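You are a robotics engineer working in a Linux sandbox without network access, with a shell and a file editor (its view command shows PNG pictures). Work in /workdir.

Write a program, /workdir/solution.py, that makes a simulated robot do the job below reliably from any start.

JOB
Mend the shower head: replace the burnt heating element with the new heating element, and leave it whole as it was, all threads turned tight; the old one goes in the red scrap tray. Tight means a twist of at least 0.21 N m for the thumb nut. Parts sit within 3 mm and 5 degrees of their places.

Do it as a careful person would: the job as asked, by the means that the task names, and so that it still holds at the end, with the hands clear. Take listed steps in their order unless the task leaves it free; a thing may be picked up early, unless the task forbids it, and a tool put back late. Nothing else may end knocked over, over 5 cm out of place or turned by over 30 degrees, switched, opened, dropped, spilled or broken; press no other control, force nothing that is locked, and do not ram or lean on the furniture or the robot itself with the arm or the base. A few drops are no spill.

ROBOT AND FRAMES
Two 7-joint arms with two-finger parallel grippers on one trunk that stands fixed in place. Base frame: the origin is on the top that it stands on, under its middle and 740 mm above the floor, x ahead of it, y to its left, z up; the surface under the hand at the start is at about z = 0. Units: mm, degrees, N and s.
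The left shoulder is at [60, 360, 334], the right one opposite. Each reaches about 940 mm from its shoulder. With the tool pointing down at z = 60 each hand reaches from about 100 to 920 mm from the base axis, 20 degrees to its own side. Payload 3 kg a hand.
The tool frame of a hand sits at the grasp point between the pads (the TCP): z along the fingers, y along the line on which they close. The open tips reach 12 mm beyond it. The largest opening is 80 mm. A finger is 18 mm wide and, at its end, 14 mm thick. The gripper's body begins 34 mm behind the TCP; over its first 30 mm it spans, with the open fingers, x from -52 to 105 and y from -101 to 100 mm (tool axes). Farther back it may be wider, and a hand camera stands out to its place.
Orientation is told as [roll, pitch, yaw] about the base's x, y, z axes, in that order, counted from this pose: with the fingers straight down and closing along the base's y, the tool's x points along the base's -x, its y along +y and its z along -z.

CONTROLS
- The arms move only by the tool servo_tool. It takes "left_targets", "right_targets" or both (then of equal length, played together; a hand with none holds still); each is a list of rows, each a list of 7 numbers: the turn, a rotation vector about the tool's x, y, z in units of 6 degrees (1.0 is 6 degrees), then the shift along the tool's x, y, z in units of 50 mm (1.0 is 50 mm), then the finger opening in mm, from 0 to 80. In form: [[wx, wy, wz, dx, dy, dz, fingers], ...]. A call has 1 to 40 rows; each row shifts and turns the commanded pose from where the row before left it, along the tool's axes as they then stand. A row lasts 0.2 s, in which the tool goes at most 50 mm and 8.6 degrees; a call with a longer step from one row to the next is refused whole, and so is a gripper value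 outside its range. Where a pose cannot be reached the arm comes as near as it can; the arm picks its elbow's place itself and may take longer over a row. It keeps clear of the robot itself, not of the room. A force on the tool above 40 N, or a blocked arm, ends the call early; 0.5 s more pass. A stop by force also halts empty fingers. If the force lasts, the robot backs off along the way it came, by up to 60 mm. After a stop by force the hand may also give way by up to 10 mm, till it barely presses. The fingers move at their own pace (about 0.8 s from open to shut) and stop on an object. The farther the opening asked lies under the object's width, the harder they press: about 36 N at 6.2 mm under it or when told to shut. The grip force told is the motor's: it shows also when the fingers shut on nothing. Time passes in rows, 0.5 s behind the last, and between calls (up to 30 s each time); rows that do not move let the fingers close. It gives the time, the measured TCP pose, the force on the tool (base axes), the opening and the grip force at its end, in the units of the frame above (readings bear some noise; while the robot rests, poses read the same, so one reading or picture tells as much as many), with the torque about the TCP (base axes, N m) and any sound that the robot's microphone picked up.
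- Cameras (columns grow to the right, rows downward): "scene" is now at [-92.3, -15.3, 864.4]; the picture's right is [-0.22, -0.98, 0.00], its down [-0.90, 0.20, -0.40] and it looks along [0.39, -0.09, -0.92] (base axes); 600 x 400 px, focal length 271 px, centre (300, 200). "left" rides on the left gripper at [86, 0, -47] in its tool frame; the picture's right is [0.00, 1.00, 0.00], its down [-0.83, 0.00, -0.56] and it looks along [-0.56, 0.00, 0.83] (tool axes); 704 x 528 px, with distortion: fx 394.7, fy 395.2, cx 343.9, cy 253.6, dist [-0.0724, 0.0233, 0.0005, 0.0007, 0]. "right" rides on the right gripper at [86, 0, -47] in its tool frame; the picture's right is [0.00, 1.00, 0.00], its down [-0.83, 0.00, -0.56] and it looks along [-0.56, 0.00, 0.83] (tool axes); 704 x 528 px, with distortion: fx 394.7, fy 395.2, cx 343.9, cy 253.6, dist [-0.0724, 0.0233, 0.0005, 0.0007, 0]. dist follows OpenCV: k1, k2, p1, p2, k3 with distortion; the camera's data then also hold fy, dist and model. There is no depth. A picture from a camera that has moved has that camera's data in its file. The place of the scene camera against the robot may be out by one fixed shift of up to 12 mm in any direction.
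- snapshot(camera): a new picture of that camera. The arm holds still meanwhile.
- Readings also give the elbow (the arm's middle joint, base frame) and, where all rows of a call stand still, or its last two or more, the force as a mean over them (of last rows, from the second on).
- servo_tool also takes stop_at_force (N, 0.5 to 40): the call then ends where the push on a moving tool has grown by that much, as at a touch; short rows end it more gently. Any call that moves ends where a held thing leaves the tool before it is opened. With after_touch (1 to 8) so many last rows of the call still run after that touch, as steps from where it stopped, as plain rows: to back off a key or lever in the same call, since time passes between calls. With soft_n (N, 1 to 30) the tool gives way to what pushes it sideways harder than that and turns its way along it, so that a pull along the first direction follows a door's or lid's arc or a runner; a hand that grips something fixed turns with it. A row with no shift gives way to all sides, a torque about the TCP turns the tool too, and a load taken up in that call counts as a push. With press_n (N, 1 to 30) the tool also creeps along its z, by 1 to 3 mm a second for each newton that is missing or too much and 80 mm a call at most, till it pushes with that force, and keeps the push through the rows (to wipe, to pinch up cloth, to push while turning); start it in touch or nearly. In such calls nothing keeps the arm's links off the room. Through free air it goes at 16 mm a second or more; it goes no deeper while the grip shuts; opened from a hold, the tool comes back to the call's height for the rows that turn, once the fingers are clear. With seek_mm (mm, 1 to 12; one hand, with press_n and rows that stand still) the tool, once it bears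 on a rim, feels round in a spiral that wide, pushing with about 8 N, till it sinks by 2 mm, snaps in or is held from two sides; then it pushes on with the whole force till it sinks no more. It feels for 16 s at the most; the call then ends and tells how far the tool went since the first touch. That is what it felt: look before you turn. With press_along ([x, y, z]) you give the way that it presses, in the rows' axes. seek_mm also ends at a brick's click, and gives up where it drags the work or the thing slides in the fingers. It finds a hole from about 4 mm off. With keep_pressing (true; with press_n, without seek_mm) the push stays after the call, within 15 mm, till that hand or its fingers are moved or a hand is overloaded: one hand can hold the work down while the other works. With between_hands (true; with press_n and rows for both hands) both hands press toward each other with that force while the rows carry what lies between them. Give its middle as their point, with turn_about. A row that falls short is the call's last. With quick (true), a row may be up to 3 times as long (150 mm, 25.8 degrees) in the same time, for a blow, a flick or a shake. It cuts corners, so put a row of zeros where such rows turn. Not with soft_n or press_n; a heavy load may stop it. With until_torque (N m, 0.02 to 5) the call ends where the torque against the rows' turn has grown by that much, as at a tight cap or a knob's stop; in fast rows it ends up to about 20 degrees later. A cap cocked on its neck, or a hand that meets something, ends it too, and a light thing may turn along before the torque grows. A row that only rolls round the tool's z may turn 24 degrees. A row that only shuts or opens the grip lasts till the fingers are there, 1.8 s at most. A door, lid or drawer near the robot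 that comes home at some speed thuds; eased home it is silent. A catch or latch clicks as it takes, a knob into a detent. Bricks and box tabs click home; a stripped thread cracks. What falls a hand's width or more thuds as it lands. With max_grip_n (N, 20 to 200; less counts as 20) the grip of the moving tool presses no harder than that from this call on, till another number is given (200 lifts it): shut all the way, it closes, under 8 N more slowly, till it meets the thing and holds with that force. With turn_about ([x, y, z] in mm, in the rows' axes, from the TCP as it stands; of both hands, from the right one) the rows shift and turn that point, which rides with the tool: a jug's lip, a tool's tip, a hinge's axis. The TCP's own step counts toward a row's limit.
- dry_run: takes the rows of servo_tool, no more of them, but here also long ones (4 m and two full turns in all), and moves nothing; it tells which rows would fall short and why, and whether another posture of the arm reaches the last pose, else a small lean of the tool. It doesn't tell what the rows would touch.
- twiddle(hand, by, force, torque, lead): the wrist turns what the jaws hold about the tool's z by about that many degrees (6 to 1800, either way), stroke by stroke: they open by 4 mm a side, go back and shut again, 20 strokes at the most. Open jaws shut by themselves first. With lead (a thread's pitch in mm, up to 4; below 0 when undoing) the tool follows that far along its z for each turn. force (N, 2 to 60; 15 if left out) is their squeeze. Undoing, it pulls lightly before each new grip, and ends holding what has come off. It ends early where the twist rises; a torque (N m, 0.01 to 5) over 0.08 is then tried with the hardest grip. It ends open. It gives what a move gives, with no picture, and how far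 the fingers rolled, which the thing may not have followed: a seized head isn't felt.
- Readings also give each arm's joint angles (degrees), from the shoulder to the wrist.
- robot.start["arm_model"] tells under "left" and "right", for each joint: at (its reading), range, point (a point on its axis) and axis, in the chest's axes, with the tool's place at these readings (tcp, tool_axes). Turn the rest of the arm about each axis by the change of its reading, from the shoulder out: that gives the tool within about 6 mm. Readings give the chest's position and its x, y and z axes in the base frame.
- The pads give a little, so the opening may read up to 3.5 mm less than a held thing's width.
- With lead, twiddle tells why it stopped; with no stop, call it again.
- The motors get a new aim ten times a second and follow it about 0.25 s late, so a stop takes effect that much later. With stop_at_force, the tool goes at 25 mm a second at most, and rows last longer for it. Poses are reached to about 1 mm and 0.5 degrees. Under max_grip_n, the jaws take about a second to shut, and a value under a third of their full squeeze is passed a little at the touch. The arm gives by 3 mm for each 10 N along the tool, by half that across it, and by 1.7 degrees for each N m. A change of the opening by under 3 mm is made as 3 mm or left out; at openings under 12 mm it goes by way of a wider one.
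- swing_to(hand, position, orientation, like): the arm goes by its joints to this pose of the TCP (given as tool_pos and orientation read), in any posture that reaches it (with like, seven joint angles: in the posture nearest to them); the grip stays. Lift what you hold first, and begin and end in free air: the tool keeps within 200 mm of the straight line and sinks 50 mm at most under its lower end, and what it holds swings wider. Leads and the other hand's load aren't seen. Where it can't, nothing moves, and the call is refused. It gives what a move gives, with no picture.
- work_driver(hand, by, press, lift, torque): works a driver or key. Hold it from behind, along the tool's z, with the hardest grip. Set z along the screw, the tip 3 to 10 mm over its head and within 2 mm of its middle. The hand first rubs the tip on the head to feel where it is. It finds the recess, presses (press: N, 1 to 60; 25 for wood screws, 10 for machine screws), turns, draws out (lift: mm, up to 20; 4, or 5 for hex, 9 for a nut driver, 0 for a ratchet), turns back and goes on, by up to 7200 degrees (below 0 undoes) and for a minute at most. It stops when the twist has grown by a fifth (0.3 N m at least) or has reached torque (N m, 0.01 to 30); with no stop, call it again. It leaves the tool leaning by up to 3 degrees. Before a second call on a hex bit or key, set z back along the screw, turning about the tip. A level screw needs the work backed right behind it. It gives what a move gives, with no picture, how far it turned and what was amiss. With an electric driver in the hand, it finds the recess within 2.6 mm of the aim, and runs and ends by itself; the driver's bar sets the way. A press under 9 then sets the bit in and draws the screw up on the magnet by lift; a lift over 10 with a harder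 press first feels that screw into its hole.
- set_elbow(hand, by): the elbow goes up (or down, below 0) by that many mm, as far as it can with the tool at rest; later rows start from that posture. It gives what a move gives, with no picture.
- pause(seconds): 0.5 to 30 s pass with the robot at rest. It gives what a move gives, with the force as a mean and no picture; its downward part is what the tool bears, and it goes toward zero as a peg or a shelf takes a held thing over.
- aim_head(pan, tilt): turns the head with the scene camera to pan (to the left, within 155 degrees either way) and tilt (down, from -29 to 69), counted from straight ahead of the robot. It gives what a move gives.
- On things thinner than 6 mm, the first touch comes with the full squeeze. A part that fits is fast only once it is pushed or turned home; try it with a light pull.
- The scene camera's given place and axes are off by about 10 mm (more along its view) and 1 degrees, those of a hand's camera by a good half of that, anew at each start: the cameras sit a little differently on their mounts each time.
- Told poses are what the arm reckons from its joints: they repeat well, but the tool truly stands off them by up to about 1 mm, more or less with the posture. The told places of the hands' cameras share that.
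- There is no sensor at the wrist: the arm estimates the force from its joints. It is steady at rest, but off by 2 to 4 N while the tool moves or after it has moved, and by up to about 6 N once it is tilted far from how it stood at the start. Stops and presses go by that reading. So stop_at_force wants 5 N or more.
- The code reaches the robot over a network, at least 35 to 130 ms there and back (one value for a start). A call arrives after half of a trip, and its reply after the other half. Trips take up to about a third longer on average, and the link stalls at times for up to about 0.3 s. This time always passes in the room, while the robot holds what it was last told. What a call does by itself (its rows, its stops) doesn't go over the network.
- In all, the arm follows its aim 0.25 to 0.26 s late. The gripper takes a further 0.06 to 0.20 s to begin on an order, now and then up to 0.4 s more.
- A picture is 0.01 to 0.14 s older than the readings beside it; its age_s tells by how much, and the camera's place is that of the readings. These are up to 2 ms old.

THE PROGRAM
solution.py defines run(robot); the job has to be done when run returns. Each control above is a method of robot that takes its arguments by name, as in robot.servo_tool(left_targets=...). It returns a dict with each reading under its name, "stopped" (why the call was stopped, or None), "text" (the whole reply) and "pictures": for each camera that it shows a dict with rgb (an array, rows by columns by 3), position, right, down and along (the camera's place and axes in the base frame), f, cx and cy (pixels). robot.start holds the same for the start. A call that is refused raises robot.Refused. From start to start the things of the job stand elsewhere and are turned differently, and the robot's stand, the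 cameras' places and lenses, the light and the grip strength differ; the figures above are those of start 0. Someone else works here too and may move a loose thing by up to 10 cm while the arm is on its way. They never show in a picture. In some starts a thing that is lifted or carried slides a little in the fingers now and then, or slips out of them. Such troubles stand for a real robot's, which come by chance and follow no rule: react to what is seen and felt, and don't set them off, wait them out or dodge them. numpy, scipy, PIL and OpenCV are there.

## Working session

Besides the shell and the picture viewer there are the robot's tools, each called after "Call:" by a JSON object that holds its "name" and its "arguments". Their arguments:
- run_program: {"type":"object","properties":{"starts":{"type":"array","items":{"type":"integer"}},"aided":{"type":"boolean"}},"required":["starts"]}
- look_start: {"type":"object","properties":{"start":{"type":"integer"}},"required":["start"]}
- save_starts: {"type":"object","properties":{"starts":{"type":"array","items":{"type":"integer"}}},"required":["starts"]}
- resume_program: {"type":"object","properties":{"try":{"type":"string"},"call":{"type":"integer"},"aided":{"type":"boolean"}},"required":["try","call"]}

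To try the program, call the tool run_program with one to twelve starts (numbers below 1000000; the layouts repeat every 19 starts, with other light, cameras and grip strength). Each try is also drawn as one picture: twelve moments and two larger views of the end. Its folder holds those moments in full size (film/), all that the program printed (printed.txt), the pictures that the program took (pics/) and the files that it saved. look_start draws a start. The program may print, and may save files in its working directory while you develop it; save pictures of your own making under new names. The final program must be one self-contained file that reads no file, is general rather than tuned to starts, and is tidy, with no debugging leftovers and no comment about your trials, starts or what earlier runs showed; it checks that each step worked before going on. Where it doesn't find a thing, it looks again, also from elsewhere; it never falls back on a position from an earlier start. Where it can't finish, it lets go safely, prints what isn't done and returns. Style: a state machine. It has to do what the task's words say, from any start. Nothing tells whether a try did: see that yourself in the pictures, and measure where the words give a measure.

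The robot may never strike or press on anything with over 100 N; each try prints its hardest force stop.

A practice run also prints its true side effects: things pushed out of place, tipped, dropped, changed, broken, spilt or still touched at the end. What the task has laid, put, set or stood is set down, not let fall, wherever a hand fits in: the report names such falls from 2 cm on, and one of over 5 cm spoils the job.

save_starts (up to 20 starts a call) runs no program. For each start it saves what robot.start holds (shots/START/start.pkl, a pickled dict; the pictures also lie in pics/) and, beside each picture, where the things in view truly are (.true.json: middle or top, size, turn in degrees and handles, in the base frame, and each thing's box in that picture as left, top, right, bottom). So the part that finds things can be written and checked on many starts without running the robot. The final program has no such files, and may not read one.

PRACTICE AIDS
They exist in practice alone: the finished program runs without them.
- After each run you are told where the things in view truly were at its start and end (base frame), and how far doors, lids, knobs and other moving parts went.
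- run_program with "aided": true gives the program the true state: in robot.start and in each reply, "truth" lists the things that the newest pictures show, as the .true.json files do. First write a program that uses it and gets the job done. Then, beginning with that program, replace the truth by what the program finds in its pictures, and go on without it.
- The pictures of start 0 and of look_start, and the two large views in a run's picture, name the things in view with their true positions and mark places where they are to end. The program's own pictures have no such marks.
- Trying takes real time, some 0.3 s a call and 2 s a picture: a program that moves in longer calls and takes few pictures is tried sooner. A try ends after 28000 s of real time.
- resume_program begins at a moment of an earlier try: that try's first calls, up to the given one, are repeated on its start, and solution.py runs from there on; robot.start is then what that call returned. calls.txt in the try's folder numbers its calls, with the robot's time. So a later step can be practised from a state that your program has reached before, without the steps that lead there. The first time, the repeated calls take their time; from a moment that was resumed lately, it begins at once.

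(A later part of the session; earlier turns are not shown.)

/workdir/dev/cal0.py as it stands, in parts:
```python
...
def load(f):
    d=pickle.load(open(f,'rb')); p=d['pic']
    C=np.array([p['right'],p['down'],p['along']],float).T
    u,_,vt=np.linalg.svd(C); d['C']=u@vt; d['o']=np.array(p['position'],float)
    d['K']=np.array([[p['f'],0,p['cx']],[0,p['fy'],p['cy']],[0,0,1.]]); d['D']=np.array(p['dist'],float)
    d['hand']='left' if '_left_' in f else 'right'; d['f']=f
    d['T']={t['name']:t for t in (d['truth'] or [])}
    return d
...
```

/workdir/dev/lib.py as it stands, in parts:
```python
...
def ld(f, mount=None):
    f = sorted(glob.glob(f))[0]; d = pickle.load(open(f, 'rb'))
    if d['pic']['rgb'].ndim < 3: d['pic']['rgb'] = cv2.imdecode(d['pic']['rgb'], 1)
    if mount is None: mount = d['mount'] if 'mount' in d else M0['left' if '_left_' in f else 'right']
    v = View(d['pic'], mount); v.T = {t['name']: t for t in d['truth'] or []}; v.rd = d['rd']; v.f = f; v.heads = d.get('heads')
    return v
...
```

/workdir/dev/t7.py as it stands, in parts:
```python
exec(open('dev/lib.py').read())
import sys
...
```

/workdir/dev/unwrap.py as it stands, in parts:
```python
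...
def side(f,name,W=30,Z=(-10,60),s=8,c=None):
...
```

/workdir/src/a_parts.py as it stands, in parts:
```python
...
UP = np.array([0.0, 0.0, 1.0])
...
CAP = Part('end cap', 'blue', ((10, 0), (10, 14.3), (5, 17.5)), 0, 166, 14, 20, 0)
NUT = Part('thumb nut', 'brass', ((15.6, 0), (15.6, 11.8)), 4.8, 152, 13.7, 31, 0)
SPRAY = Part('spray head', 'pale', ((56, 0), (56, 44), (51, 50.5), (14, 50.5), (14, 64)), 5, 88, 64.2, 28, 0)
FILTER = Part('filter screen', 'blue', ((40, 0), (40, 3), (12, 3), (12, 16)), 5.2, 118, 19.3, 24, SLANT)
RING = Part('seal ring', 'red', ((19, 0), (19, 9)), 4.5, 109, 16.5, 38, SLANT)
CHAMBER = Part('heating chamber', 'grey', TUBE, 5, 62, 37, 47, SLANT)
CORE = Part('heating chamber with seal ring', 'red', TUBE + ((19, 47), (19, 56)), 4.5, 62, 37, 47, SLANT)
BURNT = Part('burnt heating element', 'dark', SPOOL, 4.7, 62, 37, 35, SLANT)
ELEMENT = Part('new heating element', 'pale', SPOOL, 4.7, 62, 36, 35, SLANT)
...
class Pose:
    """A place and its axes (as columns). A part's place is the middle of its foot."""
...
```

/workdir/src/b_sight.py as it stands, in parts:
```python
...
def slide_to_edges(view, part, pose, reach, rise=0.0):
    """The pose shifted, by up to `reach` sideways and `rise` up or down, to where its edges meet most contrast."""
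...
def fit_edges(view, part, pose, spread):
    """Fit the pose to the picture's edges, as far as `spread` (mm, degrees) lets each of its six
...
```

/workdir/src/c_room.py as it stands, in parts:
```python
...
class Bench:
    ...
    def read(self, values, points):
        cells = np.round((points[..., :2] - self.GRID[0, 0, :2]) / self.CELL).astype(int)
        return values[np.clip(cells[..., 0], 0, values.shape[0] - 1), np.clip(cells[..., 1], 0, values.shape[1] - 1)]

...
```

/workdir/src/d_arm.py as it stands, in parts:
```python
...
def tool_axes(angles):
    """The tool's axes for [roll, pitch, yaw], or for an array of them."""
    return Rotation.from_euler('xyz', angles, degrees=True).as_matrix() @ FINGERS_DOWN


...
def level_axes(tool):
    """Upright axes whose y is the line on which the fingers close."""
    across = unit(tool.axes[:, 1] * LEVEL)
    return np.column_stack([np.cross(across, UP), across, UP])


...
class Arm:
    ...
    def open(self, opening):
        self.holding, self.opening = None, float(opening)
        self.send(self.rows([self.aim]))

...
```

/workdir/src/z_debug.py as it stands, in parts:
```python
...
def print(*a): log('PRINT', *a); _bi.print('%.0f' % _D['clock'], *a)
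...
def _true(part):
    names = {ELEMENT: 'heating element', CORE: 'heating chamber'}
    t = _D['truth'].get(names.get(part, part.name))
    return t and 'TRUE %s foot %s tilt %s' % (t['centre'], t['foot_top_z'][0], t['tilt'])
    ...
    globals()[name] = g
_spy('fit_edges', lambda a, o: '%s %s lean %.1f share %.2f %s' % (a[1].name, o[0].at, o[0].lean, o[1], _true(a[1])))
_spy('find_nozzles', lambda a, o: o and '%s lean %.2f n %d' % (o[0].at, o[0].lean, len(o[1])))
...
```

```bash
cd /workdir; ls runs/031_start2 | head -80; cat runs/031_start2/printed.txt; grep -n -E "^ *[0-9.]+ #[0-9]+ [A-Z_]+ " runs/031_start2/log.txt | wc -l; tail -90 runs/031_start2/log.txt | cut -c1-230
```

```text
calls.txt
film
film.png
log.txt
my001_scene_survey_.pkl
my002_left_calibrate_.pkl
my003_left_calibrate_.pkl
my004_left_calibrate_.pkl
my005_left_calibrate_.pkl
my006_right_calibrate_.pkl
my007_right_calibrate_.pkl
my008_right_calibrate_.pkl
my009_right_calibrate_.pkl
my010_scene_calibrate_.pkl
my011_left_approach_end-cap.pkl
my012_left_let_go_end-cap.pkl
my013_left_approach_thumb-nut.pkl
my014_left_let_go_thumb-nut.pkl
my015_right_approach_spray-head.pkl
my016_right_let_go_spray-head.pkl
my017_left_approach_filter-screen.pkl
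my018_left_let_go_filter-screen.pkl
my019_left_approach_heating-chamber-with-seal-ring.pkl
my020_left_let_go_heating-chamber-with-seal-ring.pkl
my021_left_approach_burnt-heating-element.pkl
my022_left_let_go_burnt-heating-element.pkl
my023_left_approach_new-heating-element.pkl
my024_left_fit_new-heating-element.pkl
my025_left_let_go_new-heating-element.pkl
my026_left_approach_heating-chamber-with-seal-ring.pkl
my027_left_fit_heating-chamber-with-seal-ring.pkl
my028_left_let_go_heating-chamber-with-seal-ring.pkl
my029_left_approach_filter-screen.pkl
my030_left_fit_filter-screen.pkl
my031_left_let_go_filter-screen.pkl
my032_right_approach_spray-head.pkl
my033_right_fit_spray-head.pkl
my034_right_let_go_spray-head.pkl
my035_left_approach_thumb-nut.pkl
my036_left_fit_thumb-nut.pkl
my037_left_let_go_thumb-nut.pkl
my038_left_approach_end-cap.pkl
my039_left_fit_end-cap.pkl
my040_left_let_go_end-cap.pkl
pics
printed.txt
solution.py
650 The shower head is mended.
79
 543.5 #319     l 1  p [220.7, 40.5, 167.6] o [0.1, -0.1, 161.6] F [0.2, 0.8, -1.1] Tz 0.12 gap 43.2 
 546.5 #320     l 12  p [220.9, 39.6, 168.5] o [0.4, -0.1, 71.9] F [0.7, 0.6, -1.1] Tz 0.06 gap 43.2 
 547.3 #321     l 1  p [221.0, 39.9, 168.0] o [0.3, -0.1, 71.7] F [0.4, -0.2, -0.6] Tz 0.07 gap 43.2 
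 548.8 #322     l 1 {'max_grip_n': 28.0} p [220.2, 40.4, 167.7] o [0.0, -0.3, 71.6] F [-0.3, 1.1, -0.1] Tz 0.03 gap 29.3 
 553.4 #323     l 12 {'until_torque': 0.35} p [220.2, 40.1, 166.8] o [-0.2, 0.1, 161.4] F [-0.5, 0.0, -1.1] Tz 0.1 gap 29.3 
 554.4 #324     l 1  p [220.2, 40.1, 166.7] o [-0.2, 0.1, 161.4] F [-0.7, -0.4, -1.3] Tz 0.12 gap 43.2 
 557.4 #325     l 12  p [221.0, 40.2, 167.2] o [0.2, -0.2, 71.9] F [0.2, 0.5, -0.3] Tz 0.1 gap 43.2 
 558.1 #326     l 1  p [220.8, 40.2, 167.0] o [0.2, -0.2, 71.4] F [-0.5, 0.5, -0.1] Tz 0.16 gap 43.2 
 559.5 #327     l 1 {'max_grip_n': 28.0} p [220.7, 40.3, 167.0] o [0.2, -0.2, 71.4] F [-0.6, 0.6, -0.4] Tz 0.15 gap 29.3 
 562.9 #328     l 12 {'until_torque': 0.35} p [219.7, 40.2, 166.0] o [0.2, 0.0, 161.3] F [-3.1, -1.4, -0.8] Tz 0.09 gap 29.3 
 564.3 #329     l 1  p [219.6, 40.2, 165.9] o [0.2, 0.0, 161.0] F [-0.1, 0.1, -1.5] Tz 0.12 gap 43.2 
 567.3 #330     l 12  p [220.5, 40.8, 165.5] o [0.1, 0.0, 72.0] F [0.2, -0.2, -0.7] Tz 0.09 gap 43.2 
 568.1 #331     l 1  p [220.5, 40.6, 165.5] o [0.1, 0.0, 71.6] F [0.5, 0.8, 0.1] Tz 0.19 gap 43.2 
 569.5 #332     l 1 {'max_grip_n': 28.0} p [220.4, 40.6, 165.4] o [0.1, 0.0, 71.6] F [0.6, 1.0, 0.3] Tz 0.18 gap 29.3 
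 572.5 #333     l 12 {'until_torque': 0.35} p [219.8, 40.1, 164.8] o [0.1, 0.0, 161.4] F [-3.8, 0.2, 0.5] Tz 0.13 gap 29.3 
 573.8 #334     l 1  p [219.8, 40.1, 164.8] o [0.1, 0.0, 161.2] F [0.2, 1.3, -0.1] Tz 0.15 gap 43.2 
 576.2 #335     l 9  p [220.7, 40.6, 164.0] o [-0.1, -0.2, -3.0] F [0.0, -0.2, -1.2] Tz 0.16 gap 43.2 
 577.4 #336     l 3  p [220.5, 40.5, 164.1] o [-0.1, -0.2, -18.3] F [0.2, -0.1, -1.6] Tz 0.21 gap 43.2 
 578.7 #337     l 1 {'max_grip_n': 28.0} p [220.4, 39.9, 164.2] o [-0.1, -0.2, -18.2] F [0.7, -1.1, -0.5] Tz 0.11 gap 29.3 
 579.5 #338     l 1  p [220.4, 39.9, 164.2] o [-0.2, -0.2, -21.1] F [-1.7, 0.5, 0.3] Tz 0.14 gap 29.3 
 580.3 #339     l 1  p [220.4, 39.9, 164.2] o [-0.2, -0.2, -24.1] F [0.8, 1.4, 0.4] Tz 0.14 gap 29.3 
 581.0 #340     l 1  p [220.4, 39.9, 164.2] o [-0.2, -0.2, -27.0] F [0.5, -0.3, -1.2] Tz 0.06 gap 29.3 
 581.8 #341     l 1  p [220.4, 39.9, 164.1] o [-0.2, -0.2, -30.2] F [-1.6, -0.3, -0.8] Tz 0.07 gap 29.3 
 582.6 #342     l 1  p [220.4, 39.9, 164.1] o [-0.2, -0.2, -33.4] F [-0.6, 1.1, 1.7] Tz 0.14 gap 29.3 
 583.4 #343     l 1  p [220.4, 39.9, 164.1] o [-0.1, -0.1, -36.1] F [-0.5, 0.8, -0.1] Tz 0.11 gap 29.3 
 584.1 #344     l 1  p [220.4, 39.9, 164.1] o [-0.2, -0.1, -39.2] F [-0.3, -0.7, -1.9] Tz 0.17 gap 29.3 
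 584.9 #345     l 1  p [220.4, 39.9, 164.1] o [-0.2, -0.1, -42.2] F [0.4, 1.3, -0.5] Tz 0.15 gap 29.3 
 585.7 #346     l 1  p [220.4, 39.9, 164.1] o [-0.2, -0.1, -45.3] F [0.8, 0.5, 1.2] Tz 0.22 gap 29.3 
 586.5 #347     l 1  p [220.4, 39.9, 164.1] o [-0.2, -0.1, -48.1] F [-0.9, -1.2, -1.2] Tz 0.19 gap 29.3 
 587.2 #348     l 1  p [220.4, 39.9, 164.1] o [-0.2, -0.1, -51.3] F [2.0, 1.4, 1.2] Tz 0.24 gap 29.3 
 588.0 #349     l 1  p [220.4, 39.9, 164.1] o [-0.2, -0.1, -54.1] F [-0.3, -3.4, -2.0] Tz 0.21 gap 29.3 
 588.8 #350     l 1  p [220.4, 39.9, 164.0] o [-0.2, -0.1, -56.9] F [-0.3, 0.0, -1.1] Tz 0.18 gap 29.3 
 589.5 #351     l 1  p [220.4, 39.9, 164.0] o [-0.2, -0.1, -60.2] F [-0.8, -3.9, -0.4] Tz 0.18 gap 29.3 
 590.3 #352     l 1  p [220.3, 39.9, 164.0] o [-0.1, -0.1, -63.4] F [0.3, -2.6, -0.2] Tz 0.14 gap 29.3 
 591.1 #353     l 1  p [220.3, 39.9, 164.0] o [-0.1, -0.2, -66.1] F [0.3, -2.9, -0.3] Tz 0.15 gap 29.3 
 591.8 #354     l 1  p [220.3, 39.9, 164.0] o [-0.1, -0.2, -69.2] F [-0.7, -5.1, -1.2] Tz 0.08 gap 29.3 
 593.4 #355     l 1  p [220.3, 39.9, 164.0] o [-0.1, -0.2, -72.4] F [-1.2, -1.6, -1.6] Tz 0.11 gap 29.3 
 594.1 #356     l 1  p [220.3, 39.9, 164.0] o [-0.1, -0.2, -75.2] F [-0.1, -1.3, -4.1] Tz 0.16 gap 29.3 
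 594.9 #357     l 1  p [220.3, 39.9, 164.0] o [-0.1, -0.2, -78.3] F [-0.6, -1.1, -4.7] Tz 0.2 gap 29.3 
 596.6 #358     l 1  p [220.7, 40.7, 164.6] o [-0.1, -0.2, -78.3] F [-0.7, -0.5, -0.6] Tz 0.1 gap 43.2 
 598.6 #359     l 7  p [220.4, 40.9, 163.8] o [-0.1, -0.1, 72.1] F [1.3, 0.0, -0.9] Tz 0.17 gap 43.2 
 599.4 #360     l 1  p [220.4, 40.7, 165.0] o [-0.1, -0.1, 71.6] F [0.5, -0.6, -1.3] Tz 0.14 gap 43.2 
 600.7 #361     l 1 {'max_grip_n': 28.0} p [220.5, 40.6, 165.1] o [-0.1, -0.1, 71.6] F [0.5, -0.8, -1.1] Tz 0.12 gap 31.3 
 603.7 #362     l 12 {'until_torque': 0.35} p [219.8, 40.0, 164.5] o [0.0, 0.0, -164.2] F [-1.0, 1.0, 1.6] Tz 0.17 gap 29.3 stopped in row 12 (left hand): the torque grew by the amount asked; the commanded pose is now the measured
 604.6 #363     l 1  p [219.8, 40.0, 164.4] o [0.0, 0.1, -164.2] F [-0.5, 0.1, -0.2] Tz 0.19 gap 43.2 
 606.6 #364     l 7  p [220.6, 40.2, 164.1] o [0.0, -0.1, -2.9] F [0.1, -0.9, -0.1] Tz 0.16 gap 43.2 
 607.8 #365     l 3  p [220.6, 40.0, 164.2] o [-0.1, -0.1, -18.6] F [-0.5, 0.9, -0.6] Tz 0.16 gap 43.2 
 609.1 #366     l 1 {'max_grip_n': 28.0} p [220.6, 40.1, 164.1] o [-0.1, -0.1, -18.6] F [-0.4, 1.2, -0.6] Tz 0.21 gap 31.0 
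 609.9 #367     l 1  p [220.7, 40.1, 164.1] o [0.0, -0.1, -21.3] F [0.8, 0.9, -0.6] Tz 0.18 gap 30.7 
 610.7 #368     l 1  p [220.6, 40.1, 164.1] o [0.0, -0.1, -24.6] F [0.4, 0.6, 0.1] Tz 0.18 gap 30.2 
 612.0 #369     l 1  p [220.7, 40.1, 164.1] o [0.0, 0.0, -27.7] F [-0.2, 0.8, 0.2] Tz 0.16 gap 29.3 
 612.7 #370     l 1  p [221.0, 39.9, 164.1] o [0.0, 0.0, -29.7] F [1.2, -2.1, -1.0] Tz 0.74 gap 29.3 
 612.7 #370 LET_GO thumb nut
 613.9 #371     l 1  p [219.9, 39.7, 164.3] o [0.0, 0.0, -30.7] F [0.3, -0.6, -0.3] Tz 0.18 gap 48.4 
 615.7 #372     l 6  p [220.1, 40.3, 239.3] o [-0.1, -0.1, -30.7] F [-0.9, 0.0, 0.0] Tz 0.04 gap 48.4 
 615.7 #373     snap my037_left_let_go_thumb-nut
 615.7 #373    fit_edges thumb nut [220.6  40.  152.6] lean 0.0 share 0.58 TRUE [220.0, 40.0, 158.0] foot 152.0 tilt 0
 615.7 #373 CHOOSE thumb nut
 615.7 #374   move end cap ROD left [ 291.  -120.1   14. ] [0. 0.] -> [221.3  39.6 180. ] [0. 0.] cost 418
 615.7 #374 APPROACH end cap
 619.8 #375     l 14  p [291.1, -120.0, 88.8] o [0.0, -0.1, -64.2] F [-1.0, -0.8, -0.1] Tz 0.24 gap 37.4 
 619.8 #376     snap my038_left_approach_end-cap
 619.8 #376    fit_edges end cap [ 291.  -119.7   -0. ] lean 0.0 share 0.56 TRUE [289.0, -120.0, 9.0] foot 0.0 tilt 0
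 619.8 #376 GRASP end cap
 621.3 #377     l 4  p [290.8, -120.0, 40.1] o [0.0, -0.1, -64.2] F [0.1, 0.0, -1.9] Tz 0.21 gap 37.4 
 623.4 #378     l 8 {'stop_at_force': 10} p [290.7, -120.4, 14.7] o [0.0, -0.1, -64.2] F [0.0, 0.6, -1.4] Tz 0.17 gap 37.4 
 624.6 #379     l 1 {'max_grip_n': 200} p [290.7, -120.4, 14.7] o [0.0, -0.1, -64.2] F [0.1, 0.6, -1.3] Tz 0.16 gap 18.6 
 624.6 #379 CARRY end cap
 626.4 #380     l 6  p [290.6, -120.3, 26.3] o [0.0, -0.1, -64.2] F [-1.0, 0.6, -1.0] Tz 0.11 gap 18.6 
 628.8 #381     l 9  p [291.4, -119.7, 200.3] o [0.0, -0.1, -64.1] F [0.1, -0.3, -0.3] Tz 0.08 gap 18.6 
 630.9 #382     l 8  p [221.4, 40.1, 200.0] o [0.1, 0.0, -63.7] F [-0.2, 0.0, -0.5] Tz 0.23 gap 18.6 
 630.9 #382 FIT end cap
 631.7 #383     l 1  p [220.9, 40.1, 200.4] o [0.1, 0.0, -63.2] F [0.9, 0.5, -0.4] Tz 0.11 gap 18.6 
 631.7 #384     snap my039_left_fit_end-cap
 631.7 #384    fit_edges end cap [222.3  38.1 184.9] lean 0.3 share 0.46 TRUE [220.0, 41.0, 195.0] foot 186.0 tilt 0
 633.2 #385     l 4  p [219.2, 42.4, 197.6] o [-0.4, 0.2, -63.2] F [-0.4, -0.6, -1.1] Tz 0.2 gap 18.6 
 634.4 #386     l 7 {'stop_at_force': 16} p [219.6, 42.1, 191.2] o [-0.4, 0.2, -63.2] F [-0.8, 0.6, 0.9] Tz 0.28 gap 18.6 stopped in row 3 (left hand): the force on the tool passed its limit at 40 N (the readings are from after th
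 639.0 #387     l 3 {'press_n': 8, 'seek_mm': 3} p [221.1, 39.1, 181.6] o [-0.4, 0.2, -63.2] F [-1.0, 0.8, 2.5] Tz 0.21 gap 18.6 the left tool went since the first touch: [1.4, -2.9, -9.4] / stopped in row 3 (left hand): it sank a
 640.4 #388     l 4  p [220.5, 40.0, 182.8] o [0.3, -0.3, -63.3] F [2.2, -9.4, -2.2] Tz 0.12 gap 18.6 
 641.8 #389     l 4 {'stop_at_force': 16} p [220.5, 39.8, 181.6] o [0.4, -0.3, -63.3] F [0.2, -3.9, 13.0] Tz 0.21 gap 18.6 
 641.8 #389 LET_GO end cap
 643.4 #390     l 1  p [220.4, 39.6, 181.7] o [0.3, -0.3, -63.3] F [0.4, 0.8, -0.6] Tz 0.24 gap 36.5 
 645.2 #391     l 6  p [219.1, 43.1, 250.7] o [0.1, 0.3, -63.3] F [0.1, -1.0, -0.2] Tz 0.16 gap 36.5 
 645.2 #392     snap my040_left_let_go_end-cap
 645.2 #392    fit_edges end cap [221.1  40.1 167.3] lean 0.0 share 0.56 TRUE [220.0, 40.0, 176.0] foot 167.0 tilt 0
 645.2 #392 CHOOSE end cap
 645.2 #392 FINISH end cap
 649.2 #394     l 14  p [379.2, 361.1, 539.2] o [-0.2, -0.4, -0.1] F [0.2, 0.3, -1.2] Tz 0.11 gap 80.0 
 650.0 #395     swing l [379.4, 359.6, 540.2] [0.4, -40.5, -0.2, 124.9, -0.1, 95.7, 0.1] 
 650.0 #395 PRINT The shower head is mended.
```

```bash
cd /workdir; for s in 2 5 9 12; do echo == $s; awk '/FIT end cap/,/FINISH/' runs/031_start$s/log.txt | grep -v snap\ my | cut -c1-330; done; grep -h -i -E "snap|pop|click|thud|crack" runs/031_start*/calls.txt | cut -c1-200 | head -20
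```

```text
== 2
 630.9 #382 FIT end cap
 631.7 #383     l 1  p [220.9, 40.1, 200.4] o [0.1, 0.0, -63.2] F [0.9, 0.5, -0.4] Tz 0.11 gap 18.6 
 631.7 #384    fit_edges end cap [222.3  38.1 184.9] lean 0.3 share 0.46 TRUE [220.0, 41.0, 195.0] foot 186.0 tilt 0
 633.2 #385     l 4  p [219.2, 42.4, 197.6] o [-0.4, 0.2, -63.2] F [-0.4, -0.6, -1.1] Tz 0.2 gap 18.6 
 634.4 #386     l 7 {'stop_at_force': 16} p [219.6, 42.1, 191.2] o [-0.4, 0.2, -63.2] F [-0.8, 0.6, 0.9] Tz 0.28 gap 18.6 stopped in row 3 (left hand): the force on the tool passed its limit at 40 N (the readings are from after the stop); the commanded pose is now the measured one
 639.0 #387     l 3 {'press_n': 8, 'seek_mm': 3} p [221.1, 39.1, 181.6] o [-0.4, 0.2, -63.2] F [-1.0, 0.8, 2.5] Tz 0.21 gap 18.6 the left tool went since the first touch: [1.4, -2.9, -9.4] / stopped in row 3 (left hand): it sank and bears again, or is held from two sides; the commanded po
 640.4 #388     l 4  p [220.5, 40.0, 182.8] o [0.3, -0.3, -63.3] F [2.2, -9.4, -2.2] Tz 0.12 gap 18.6 
 641.8 #389     l 4 {'stop_at_force': 16} p [220.5, 39.8, 181.6] o [0.4, -0.3, -63.3] F [0.2, -3.9, 13.0] Tz 0.21 gap 18.6 
 641.8 #389 LET_GO end cap
 643.4 #390     l 1  p [220.4, 39.6, 181.7] o [0.3, -0.3, -63.3] F [0.4, 0.8, -0.6] Tz 0.24 gap 36.5 
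 645.2 #391     l 6  p [219.1, 43.1, 250.7] o [0.1, 0.3, -63.3] F [0.1, -1.0, -0.2] Tz 0.16 gap 36.5 
 645.2 #392    fit_edges end cap [221.1  40.1 167.3] lean 0.0 share 0.56 TRUE [220.0, 40.0, 176.0] foot 167.0 tilt 0
 645.2 #392 CHOOSE end cap
 645.2 #392 FINISH end cap
== 5
 624.8 #393 FIT end cap
 625.5 #394     r 1  p [220.0, 40.2, 200.5] o [0.0, 0.0, 68.4] F [-0.6, -0.1, -0.1] Tz 0.03 gap 18.9 
 625.5 #395    fit_edges end cap [218.8  40.1 186.9] lean 0.1 share 0.43 TRUE [220.0, 39.0, 195.0] foot 186.0 tilt 0
 627.0 #396     r 4  p [221.3, 40.4, 195.8] o [0.0, 0.0, 68.4] F [-0.2, 0.1, 0.2] Tz 0.11 gap 18.9 
 628.9 #397     r 7 {'stop_at_force': 16} p [220.5, 41.4, 180.0] o [0.0, -0.1, 68.5] F [-0.7, 3.8, -4.8] Tz -0.1 gap 18.9 heard: snap
 628.9 #397 LET_GO end cap
 630.3 #398     r 1  p [220.5, 41.4, 180.0] o [0.0, 0.0, 68.4] F [0.5, -1.4, -0.8] Tz -0.1 gap 36.8 
 632.1 #399     r 6  p [221.4, 39.9, 255.3] o [0.0, 0.0, 68.4] F [-0.8, 0.0, -1.4] Tz -0.26 gap 36.8 
 632.1 #400    fit_edges end cap [219.4  40.5 166.2] lean 0.0 share 0.51 TRUE [220.0, 40.0, 175.0] foot 166.0 tilt 0
 632.1 #400 CHOOSE end cap
 632.1 #400 FINISH end cap
== 9
 546.4 #340 FIT end cap
 547.1 #341     r 1  p [219.4, 40.2, 199.9] o [-0.2, -0.2, 68.2] F [3.3, -0.6, 0.8] Tz 0.0 gap 19.2 
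 547.1 #342    fit_edges end cap [219.4  43.2 184. ] lean 1.2 share 0.39 TRUE [219.0, 40.0, 195.0] foot 186.0 tilt 0
 548.6 #343     r 4  p [219.6, 39.9, 196.4] o [-0.2, -0.2, 68.2] F [2.4, 2.4, 0.4] Tz -0.01 gap 19.2 
 550.7 #344     r 7 {'stop_at_force': 16} p [220.3, 40.0, 180.2] o [0.3, 0.0, 68.2] F [1.7, 0.2, 1.1] Tz 0.08 gap 19.2 heard: snap
 550.7 #344 LET_GO end cap
 551.6 #345     r 1  p [219.2, 40.1, 180.1] o [0.3, 0.0, 68.2] F [1.3, 0.9, -0.2] Tz 0.06 gap 37.1 
 553.4 #346     r 6  p [219.2, 39.6, 254.8] o [0.3, 0.0, 68.2] F [1.5, -1.7, 0.9] Tz -0.11 gap 37.1 
 553.4 #347    fit_edges end cap [219.2  39.9 165.8] lean 0.0 share 0.61 TRUE [220.0, 40.0, 175.0] foot 166.0 tilt 0
 553.4 #347 CHOOSE end cap
 553.4 #347 FINISH end cap
== 12
 571.9 #346 FIT end cap
 572.6 #347     l 1  p [269.7, -209.5, 200.1] o [0.3, 0.1, -70.0] F [1.0, -1.4, -0.8] Tz 0.16 gap 18.5 
 572.6 #348    fit_edges end cap [ 269.1 -210.3  186.5] lean 0.4 share 0.41 TRUE [269.0, -209.0, 195.0] foot 186.0 tilt 1
 574.1 #349     l 4  p [270.5, -208.7, 195.9] o [0.1, -0.4, -70.0] F [1.6, -1.1, -0.4] Tz 0.23 gap 18.5 
 576.1 #350     l 7 {'stop_at_force': 16} p [270.8, -210.2, 180.9] o [0.0, -0.6, -70.1] F [-0.9, 1.0, 13.8] Tz 0.15 gap 18.5 
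 576.1 #350 LET_GO end cap
 577.4 #351     l 1  p [270.7, -210.0, 180.9] o [0.0, -0.5, -70.1] F [1.7, 0.2, -0.9] Tz 0.15 gap 37.4 
 579.2 #352     l 6  p [270.7, -209.0, 248.7] o [-0.3, 0.0, -70.1] F [2.1, 0.3, -1.1] Tz -0.04 gap 37.4 
 579.2 #353    fit_edges end cap [ 270.  -210.2  166.6] lean 0.0 share 0.62 TRUE [270.0, -210.0, 176.0] foot 167.0 tilt 0
 579.2 #353 CHOOSE end cap
 579.2 #353 FINISH end cap
8 8.2 s snapshot
11 14.1 s snapshot
14 18.0 s snapshot
17 21.0 s snapshot
20 24.8 s snapshot
26 33.2 s snapshot
29 37.2 s snapshot
32 40.2 s snapshot
35 44.0 s snapshot
38 47.0 s snapshot
41 50.1 s snapshot
45 56.3 s snapshot
48 62.0 s snapshot
59 79.5 s snapshot
62 83.8 s snapshot
123 192.0 s snapshot
126 195.7 s snapshot
137 216.1 s snapshot
140 221.1 s snapshot
151 240.6 s snapshot
```

```bash
cd /workdir; grep -h -o -i -E "(sound|heard|microphone)[^/]*" runs/0[23]*/log.txt runs/0*/printed.txt | sort | uniq -c | sort -rn | head; tail -12 runs/031_start2/calls.txt | cut -c1-250; python - <<'E'
import pickle,glob
d=pickle.load(open(sorted(glob.glob('runs/031_start2/my040*'))[0],'rb'))
for t in d['truth']: print(t)
print(d['rd'])
E
```

```text
     16 heard: pop
      4 heard: snap
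      3 heard: thud
      2 heard: thud 
384 631.8 s snapshot
385 633.2 s servo_tool
386 634.4 s servo_tool
387 639.0 s servo_tool
388 640.4 s servo_tool
389 641.8 s servo_tool
390 643.4 s servo_tool
391 645.2 s servo_tool
392 645.3 s snapshot
393 645.4 s dry_run
394 649.2 s servo_tool
395 650.0 s swing_to
{'name': 'heating element', 'centre': [221.0, 40.0, 83.0], 'size': [35.0, 35.0, 42.0], 'yaw': 99.0, 'tilt': 0, 'foot_top_z': [62.0, 104.0]}
{'name': 'spray head', 'centre': [220.0, 40.0, 120.0], 'size': [112.0, 112.0, 64.0], 'yaw': -136.0, 'tilt': 0, 'foot_top_z': [88.0, 152.0]}
{'name': 'thumb nut', 'centre': [220.0, 40.0, 158.0], 'size': [32.0, 32.0, 12.0], 'yaw': -52.0, 'tilt': 0, 'foot_top_z': [152.0, 164.0]}
{'name': 'end cap', 'centre': [220.0, 40.0, 176.0], 'size': [20.0, 20.0, 18.0], 'yaw': -90.0, 'tilt': 0, 'foot_top_z': [167.0, 185.0]}
{'name': 'burnt heating element', 'centre': [264.0, -256.0, 25.0], 'size': [35.0, 35.0, 42.0], 'yaw': -31.0, 'tilt': 0, 'foot_top_z': [4.0, 46.0]}
{'name': 'scrap', 'top': [270.0, -260.0, 4.0], 'size': [114.0, 94.0], 'yaw': -90.0}
{'name': 'shower leaflet', 'centre': [501.0, 31.0, 133.0], 'size': [420.0, 193.0, 265.0], 'yaw': -88.0, 'tilt': 0, 'foot_top_z': [0.0, 265.0]}
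{'name': 'red scrap tray', 'centre': [270.0, -260.0, 14.0], 'size': [120.0, 100.0, 28.0], 'yaw': -90.0, 'tilt': 0, 'foot_top_z': [0.0, 28.0]}
{'stopped': None, 'clock': 645.2, 'left_tool_pos': [219.1, 43.1, 250.7], 'left_orientation': [0.1, 0.3, -63.3], 'left_wrist_force': [0.1, -1.0, -0.2], 'left_ft_torque': [0.04, 0.05, 0.16], 'left_finger_gap': 36.5, 'left_grasp_force': 0.0, 'left_joint angles': [35.3, -31.2, 29.5, 158.8, 19.0, 50.8, -14.5], 'left_elbow': [-46.8, 386.1, 642.2], 'right_tool_pos': [380.2, -359.9, 539.5], 'right_orientation': [0.1, -0.1, 0.1], 'right_wrist_force': [0.6, -0.4, -0.8], 'right_ft_torque': [-0.22, 0.01, -0.06], 'right_finger_gap': 80.0, 'right_grasp_force': 0.0, 'right_joint angles': [1.0, -40.5, -0.6, 125.1, -0.3, 95.4, 0.4], 'right_elbow': [-83.0, -363.0, 628.1], "left joints allow a turn about the tool's z of": [250.0, -160.0], 'chest position': [0.0, 0.0, 334.0], 'chest axes': [[1.0, 0.0, 0.0], [0.0, 1.0, 0.0], [0.0, 0.0, 1.0]], 'head pan, tilt': [-0.1, 64.9], 'stops so far': '1, the hardest at 40 N'}
```

```bash
cd /workdir; for r in 030_start0 031_start3 031_start10 025_start0 025_start1 025_start2 025_start3; do echo == $r; grep -n -B7 -A3 "slipped" runs/$r/log.txt 2>/dev/null | grep -v "snap my" | cut -c1-260; done; grep -l -i -E "slip|left the" runs/*/printed.txt
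```

```text
== 030_start0
234- 284.1 #168 GRASP new heating element
235- 285.7 #169     r 4  p [226.4, 205.6, 64.5] o [0.1, 47.1, 29.0] F [-1.6, 0.0, -0.7] Tz 0.09 gap 51.8 
236- 288.2 #170     r 9 {'stop_at_force': 10} p [226.3, 206.3, 36.1] o [0.0, 47.1, 29.0] F [-1.3, 0.8, -0.2] Tz 0.02 gap 51.8 
237- 289.4 #171     r 1 {'max_grip_n': 200} p [226.3, 206.4, 36.1] o [-0.3, 46.7, 28.8] F [-1.2, 0.6, -2.3] Tz -0.04 gap 33.3 
238- 289.4 #171 CARRY new heating element
239- 291.2 #172     r 6  p [226.3, 205.9, 47.8] o [-0.3, 46.7, 28.8] F [-0.9, 0.7, -2.3] Tz -0.02 gap 33.3 
240- 292.8 #173     r 9  p [226.2, 205.5, 126.5] o [0.2, 46.9, 29.0] F [-1.2, 1.7, -0.6] Tz 0.18 gap 0.0 stopped in row 5 (right hand): the held thing left the tool; the commanded pose is now the measured one
241: 292.8 #173 PRINT new heating element: it slipped out of the fingers
242- 292.8 #173 SEARCH new heating element
243- 294.6 #174     r 6  p [226.2, 205.6, 297.2] o [0.1, 46.8, 28.9] F [-2.0, -0.6, -1.8] Tz -0.02 gap 79.8 right hand out of reach, approached as far as the arm can: row 6 (row 6: the arm would meet the other arm; short by 3.0 mm and 0.0 degrees)
244- 294.6 #174 PRINT new heating element: a pose is out of reach
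== 031_start3
131- 186.1 #114     r 1 {'max_grip_n': 200} p [219.5, 41.4, 173.8] o [0.1, 0.0, -66.9] F [1.7, -0.2, -1.5] Tz -0.05 gap 29.3 
132- 189.0 #115     r 12  p [221.0, 41.3, 174.5] o [0.2, 0.1, -156.8] F [2.8, -2.3, -1.0] Tz 0.09 gap 29.3 
133- 190.2 #116     r 3 {'stop_at_force': 9} p [220.6, 41.2, 179.8] o [0.3, 0.1, -156.6] F [3.0, -2.8, -3.0] Tz 0.15 gap 29.3 
134- 190.2 #116 CARRY thumb nut
135- 192.0 #117     r 6  p [219.8, 42.0, 193.1] o [0.2, 0.2, -156.8] F [0.7, -1.4, -0.2] Tz -0.07 gap 29.3 
136- 192.8 #118     r 1  p [219.9, 42.0, 200.7] o [0.3, 0.2, -156.8] F [0.1, 0.3, -0.1] Tz 0.06 gap 29.3 
137- 194.8 #119     r 18  p [188.6, 103.1, 200.1] o [0.3, 0.2, 151.1] F [-0.1, -1.7, 0.2] Tz -0.08 gap 0.0 heard: thud / stopped in row 8 (right hand): the held thing left the tool; the commanded pose is now the measured one
138: 194.8 #119 PRINT thumb nut: it slipped out of the fingers
139- 194.8 #119 SEARCH thumb nut
140- 196.4 #120     r 1  p [188.6, 103.0, 200.0] o [0.3, 0.2, 151.2] F [0.9, -2.1, 0.1] Tz -0.11 gap 79.9 
141- 200.3 #122     r 4  p [188.9, 102.8, 224.7] o [0.3, 0.2, 151.2] F [-0.7, -0.1, 0.0] Tz 0.05 gap 79.9 
== 031_start10
224- 295.6 #176 GRASP burnt heating element
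225- 297.1 #177     r 4  p [270.8, 38.2, 126.0] o [-0.3, 47.0, 51.6] F [-0.6, -0.2, 1.4] Tz -0.09 gap 51.5 
226- 299.4 #178     r 8 {'stop_at_force': 10} p [270.7, 39.0, 98.5] o [-0.2, 47.0, 52.1] F [-0.4, -1.2, 2.3] Tz -0.07 gap 51.5 
227- 301.1 #179     r 1 {'max_grip_n': 200} p [270.1, 39.7, 98.9] o [0.2, 47.0, 52.4] F [-2.3, 1.9, 1.1] Tz -0.01 gap 34.4 
228- 301.1 #179 CARRY burnt heating element
229- 302.9 #180     r 6  p [270.0, 39.6, 109.9] o [0.2, 47.1, 52.4] F [-3.4, 3.6, -3.1] Tz -0.32 gap 34.4 
230- 304.4 #181     r 7  p [271.4, 38.6, 207.2] o [0.0, 46.6, 52.4] F [-1.4, -0.8, -0.7] Tz -0.12 gap 0.0 stopped in row 6 (right hand): the held thing left the tool; the commanded pose is now the measured one
231: 304.4 #181 PRINT burnt heating element: it slipped out of the fingers
232- 304.4 #181 SEARCH burnt heating element
233- 306.0 #182     r 1  p [271.6, 38.5, 207.1] o [0.1, 46.8, 52.3] F [-1.1, -0.5, -0.1] Tz -0.02 gap 79.9 
234- 310.0 #184     r 4  p [271.5, 38.3, 225.0] o [0.1, 46.7, 52.3] F [-0.9, -0.5, -0.9] Tz -0.2 gap 79.9 
== 025_start0
== 025_start1
== 025_start2
== 025_start3
runs/014_start0/printed.txt
runs/016_start0/printed.txt
runs/017_start0/printed.txt
runs/030_start0/printed.txt
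runs/031_start10/printed.txt
runs/031_start3/printed.txt
```

```bash
cd /workdir; cat > dev/t8.py <<'E'
exec(open('dev/lib.py').read())
import sys
P={p.name.replace(' ','-'):p for p in (CAP,NUT,SPRAY,FILTER,RING,CHAMBER,CORE,BURNT,ELEMENT)}
N={ELEMENT:'heating element',CORE:'heating chamber'}
for f in sorted(glob.glob(sys.argv[1])):
    part=P[f.split('_fit_')[1][:-4]]; v=ld(f); side='left' if '_left_' in f else 'right'
    t=v.T.get(N.get(part,part.name))
    if not t: print(f,'no truth'); continue
    tcp=np.array(v.rd[side+'_tool_pos']); ax=tool_axes(v.rd[side+'_orientation']); tool=Pose(tcp,ax); L=level_axes(tool)
    h=47 if part is CORE else part.height
    nominal=Pose(tcp-part.hold*UP,L)
    d=(np.array(t['centre'])-nominal(h/2*UP))@L
    held=slide_to_edges(v,part,nominal,4,rise=4); held,share=fit_edges(v,part,held,(2,.5,2,.7,4,0))
    print(f.split('/')[1],part.name[-8:],side[0],'true',d.round(1),'tilt',t['tilt'],'fit',((held(h/2*UP)-nominal(h/2*UP))@L).round(1),'lean %.1f share %.2f'%(held.lean,share))
E
python dev/t8.py 'runs/03[01]_*/my*_fit_*.pkl'
```

```text
031_start1  element r true [-0.  -0.3  1.2] tilt 0 fit [ 1.9 -0.4 -0.1] lean 2.4 share 0.75
031_start1 eal ring l true [ 1.8 -0.2  1. ] tilt 0 fit [1.8 1.4 1. ] lean 0.1 share 0.51
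031_start1 r screen l true [-0.3  0.2  0.7] tilt 1 fit [-0.   1.   0.1] lean 1.1 share 0.55
031_start1 ray head r true [ 0.3 -0.8 -0.1] tilt 0 fit [ 1.  -0.5 -0.1] lean 0.2 share 0.54
031_start1 humb nut r true [-0.7  0.5  0.5] tilt 0 fit [ 4.2 -1.  -1.6] lean 0.7 share 0.54
031_start10  element r true [ 0.6 -0.1  1.1] tilt 0 fit [ 2.1 -0.7 -0.1] lean 1.8 share 0.70
031_start10 eal ring r true [-0.6  0.   0.1] tilt 1 fit [-0.9 -0.5 -0.2] lean 1.2 share 0.74
031_start10 r screen r true [-0.3  0.1  0.2] tilt 0 fit [-0.2 -1.  -0.1] lean 0.1 share 0.42
031_start12  element r true [ 1.4 -0.5  0.7] tilt 0 fit [ 1.7  0.8 -1.2] lean 1.7 share 0.74
031_start12 eal ring r true [ 0.  -0.6  0.8] tilt 0 fit [-0.5  0.3 -1.9] lean 0.6 share 0.59
031_start12 r screen r true [-0.7  0.3  0. ] tilt 0 fit [-1.3  0.9 -1.8] lean 0.8 share 0.56
031_start12 ray head l true [ 0.4  0.2 -0.8] tilt 0 fit [ 0.1 -0.  -0.4] lean 0.1 share 0.60
031_start12 humb nut l true [ 1.2 -0.2 -0.1] tilt 0 fit [ 3.8 -0.6 -1.7] lean 0.6 share 0.64
031_start12 end cap l true [-0.7 -0.5  0.2] tilt 1 fit [ 0.5 -0.9  0.4] lean 0.2 share 0.40
031_start13  element l true [0.6 0.5 0.7] tilt 0 fit [ 0.5  1.1 -0.2] lean 1.8 share 0.64
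031_start13 eal ring l true [ 1.9 -0.6  2.1] tilt 0 fit [1.6 0.6 3.9] lean 0.2 share 0.46
031_start2  element l true [-0.2 -0.1  1.4] tilt 0 fit [0.5 0.7 0.3] lean 0.1 share 0.80
031_start2 eal ring l true [-1.  -0.4  0.2] tilt 0 fit [-0.9  0.4 -0.9] lean 0.5 share 0.77
031_start2 r screen l true [ 0.9  0.1 -0.2] tilt 0 fit [ 1.1  0.8 -2.2] lean 0.6 share 0.49
031_start2 ray head r true [ 0.2  0.2 -0.3] tilt 0 fit [-0.  -1.3 -0.1] lean 0.0 share 0.59
031_start2 humb nut l true [-2.  -0.6 -0. ] tilt 0 fit [ 2.8  0.8 -2. ] lean 0.3 share 0.61
031_start2 end cap l true [-1.2 -0.4 -0.2] tilt 0 fit [ 2.4  0.3 -1.5] lean 0.3 share 0.42
031_start3  element l true [ 1.1 -0.6  0.3] tilt 1 fit [ 0.8  0.4 -1.3] lean 1.2 share 0.75
031_start3 eal ring l true [ 0.9 -0.5  0.9] tilt 0 fit [ 0.3  0.4 -0.2] lean 0.4 share 0.66
031_start5  element r true [-0.8  0.1  0.2] tilt 0 fit [-1.   1.5 -0.1] lean 0.2 share 0.81
031_start5 eal ring l true [0.2 0.3 0.4] tilt 0 fit [-0.7  0.4 -0.2] lean 0.5 share 0.75
031_start5 r screen l true [ 0.   0.3 -0.9] tilt 0 fit [-1.  -0.2 -2.1] lean 1.4 share 0.48
031_start5 ray head r true [ 1.   0.4 -0.3] tilt 0 fit [ 1.3  1.3 -0.6] lean 0.1 share 0.61
031_start5 humb nut r true [-1.4 -0.1  1. ] tilt 0 fit [ 3.7  0.7 -1.9] lean 0.3 share 0.55
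031_start5 end cap r true [-1.1 -0.4 -0.2] tilt 0 fit [-0.5  1.1  0.4] lean 0.1 share 0.43
031_start9  element l true [-0.2  0.1  0. ] tilt 0 fit [ 0.3 -0.5 -1.2] lean 0.3 share 0.84
031_start9 eal ring l true [-0.5 -0.6 -0.6] tilt 0 fit [-1.2 -0.4 -0.5] lean 1.2 share 0.76
031_start9 r screen l true [-0.5  0.  -0.5] tilt 0 fit [-0.2 -0.1 -1.5] lean 1.0 share 0.49
031_start9 ray head r true [ 1.8  0.7 -0.9] tilt 0 fit [ 1.8  1.2 -0.7] lean 0.3 share 0.61
031_start9 humb nut r true [ 0.9  0.6 -0.2] tilt 1 fit [ 3.4  1.4 -1.4] lean 0.1 share 0.55
031_start9 end cap r true [-0.3  0.3  0.3] tilt 0 fit [ 2.6  1.1 -2. ] lean 1.0 share 0.40
```

```bash
cd /workdir; python dev/m.py a 3 0.66 'runs/031_start5/my*_fit_*.pkl'
```

```text
(no output)
```

View /workdir/view/a.png

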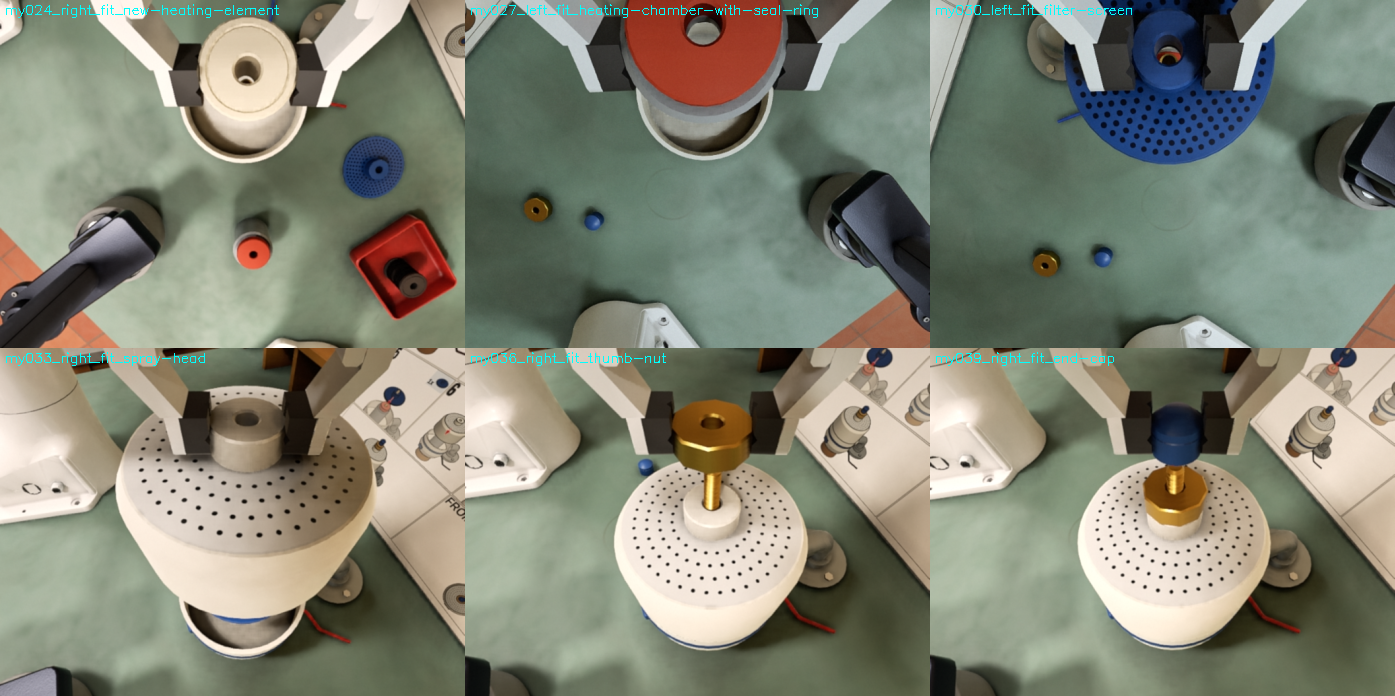

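```bash
cd /workdir; ls runs/030_start0/*.pkl | tail -4; ls runs/031_start3/my*search* ; python dev/m.py a 3 0.66 'runs/030_start0/my*approach_new*.pkl' 'runs/031_start3/my01[45]*search*.pkl' 'runs/031_start1/my*let_go_heating-ch*.pkl' 'runs/031_start1/my*let_go_burnt*.pkl'
```

```text
runs/030_start0/my020_right_let_go_heating-chamber-with-seal-ring.pkl
runs/030_start0/my021_right_approach_burnt-heating-element.pkl
runs/030_start0/my022_right_let_go_burnt-heating-element.pkl
runs/030_start0/my023_right_approach_new-heating-element.pkl
runs/031_start3/my014_right_search_thumb-nut.pkl
runs/031_start3/my015_scene_search_thumb-nut.pkl
runs/031_start3/my016_right_search_thumb-nut.pkl
runs/031_start3/my017_right_search_thumb-nut.pkl
runs/031_start3/my018_right_search_thumb-nut.pkl
```

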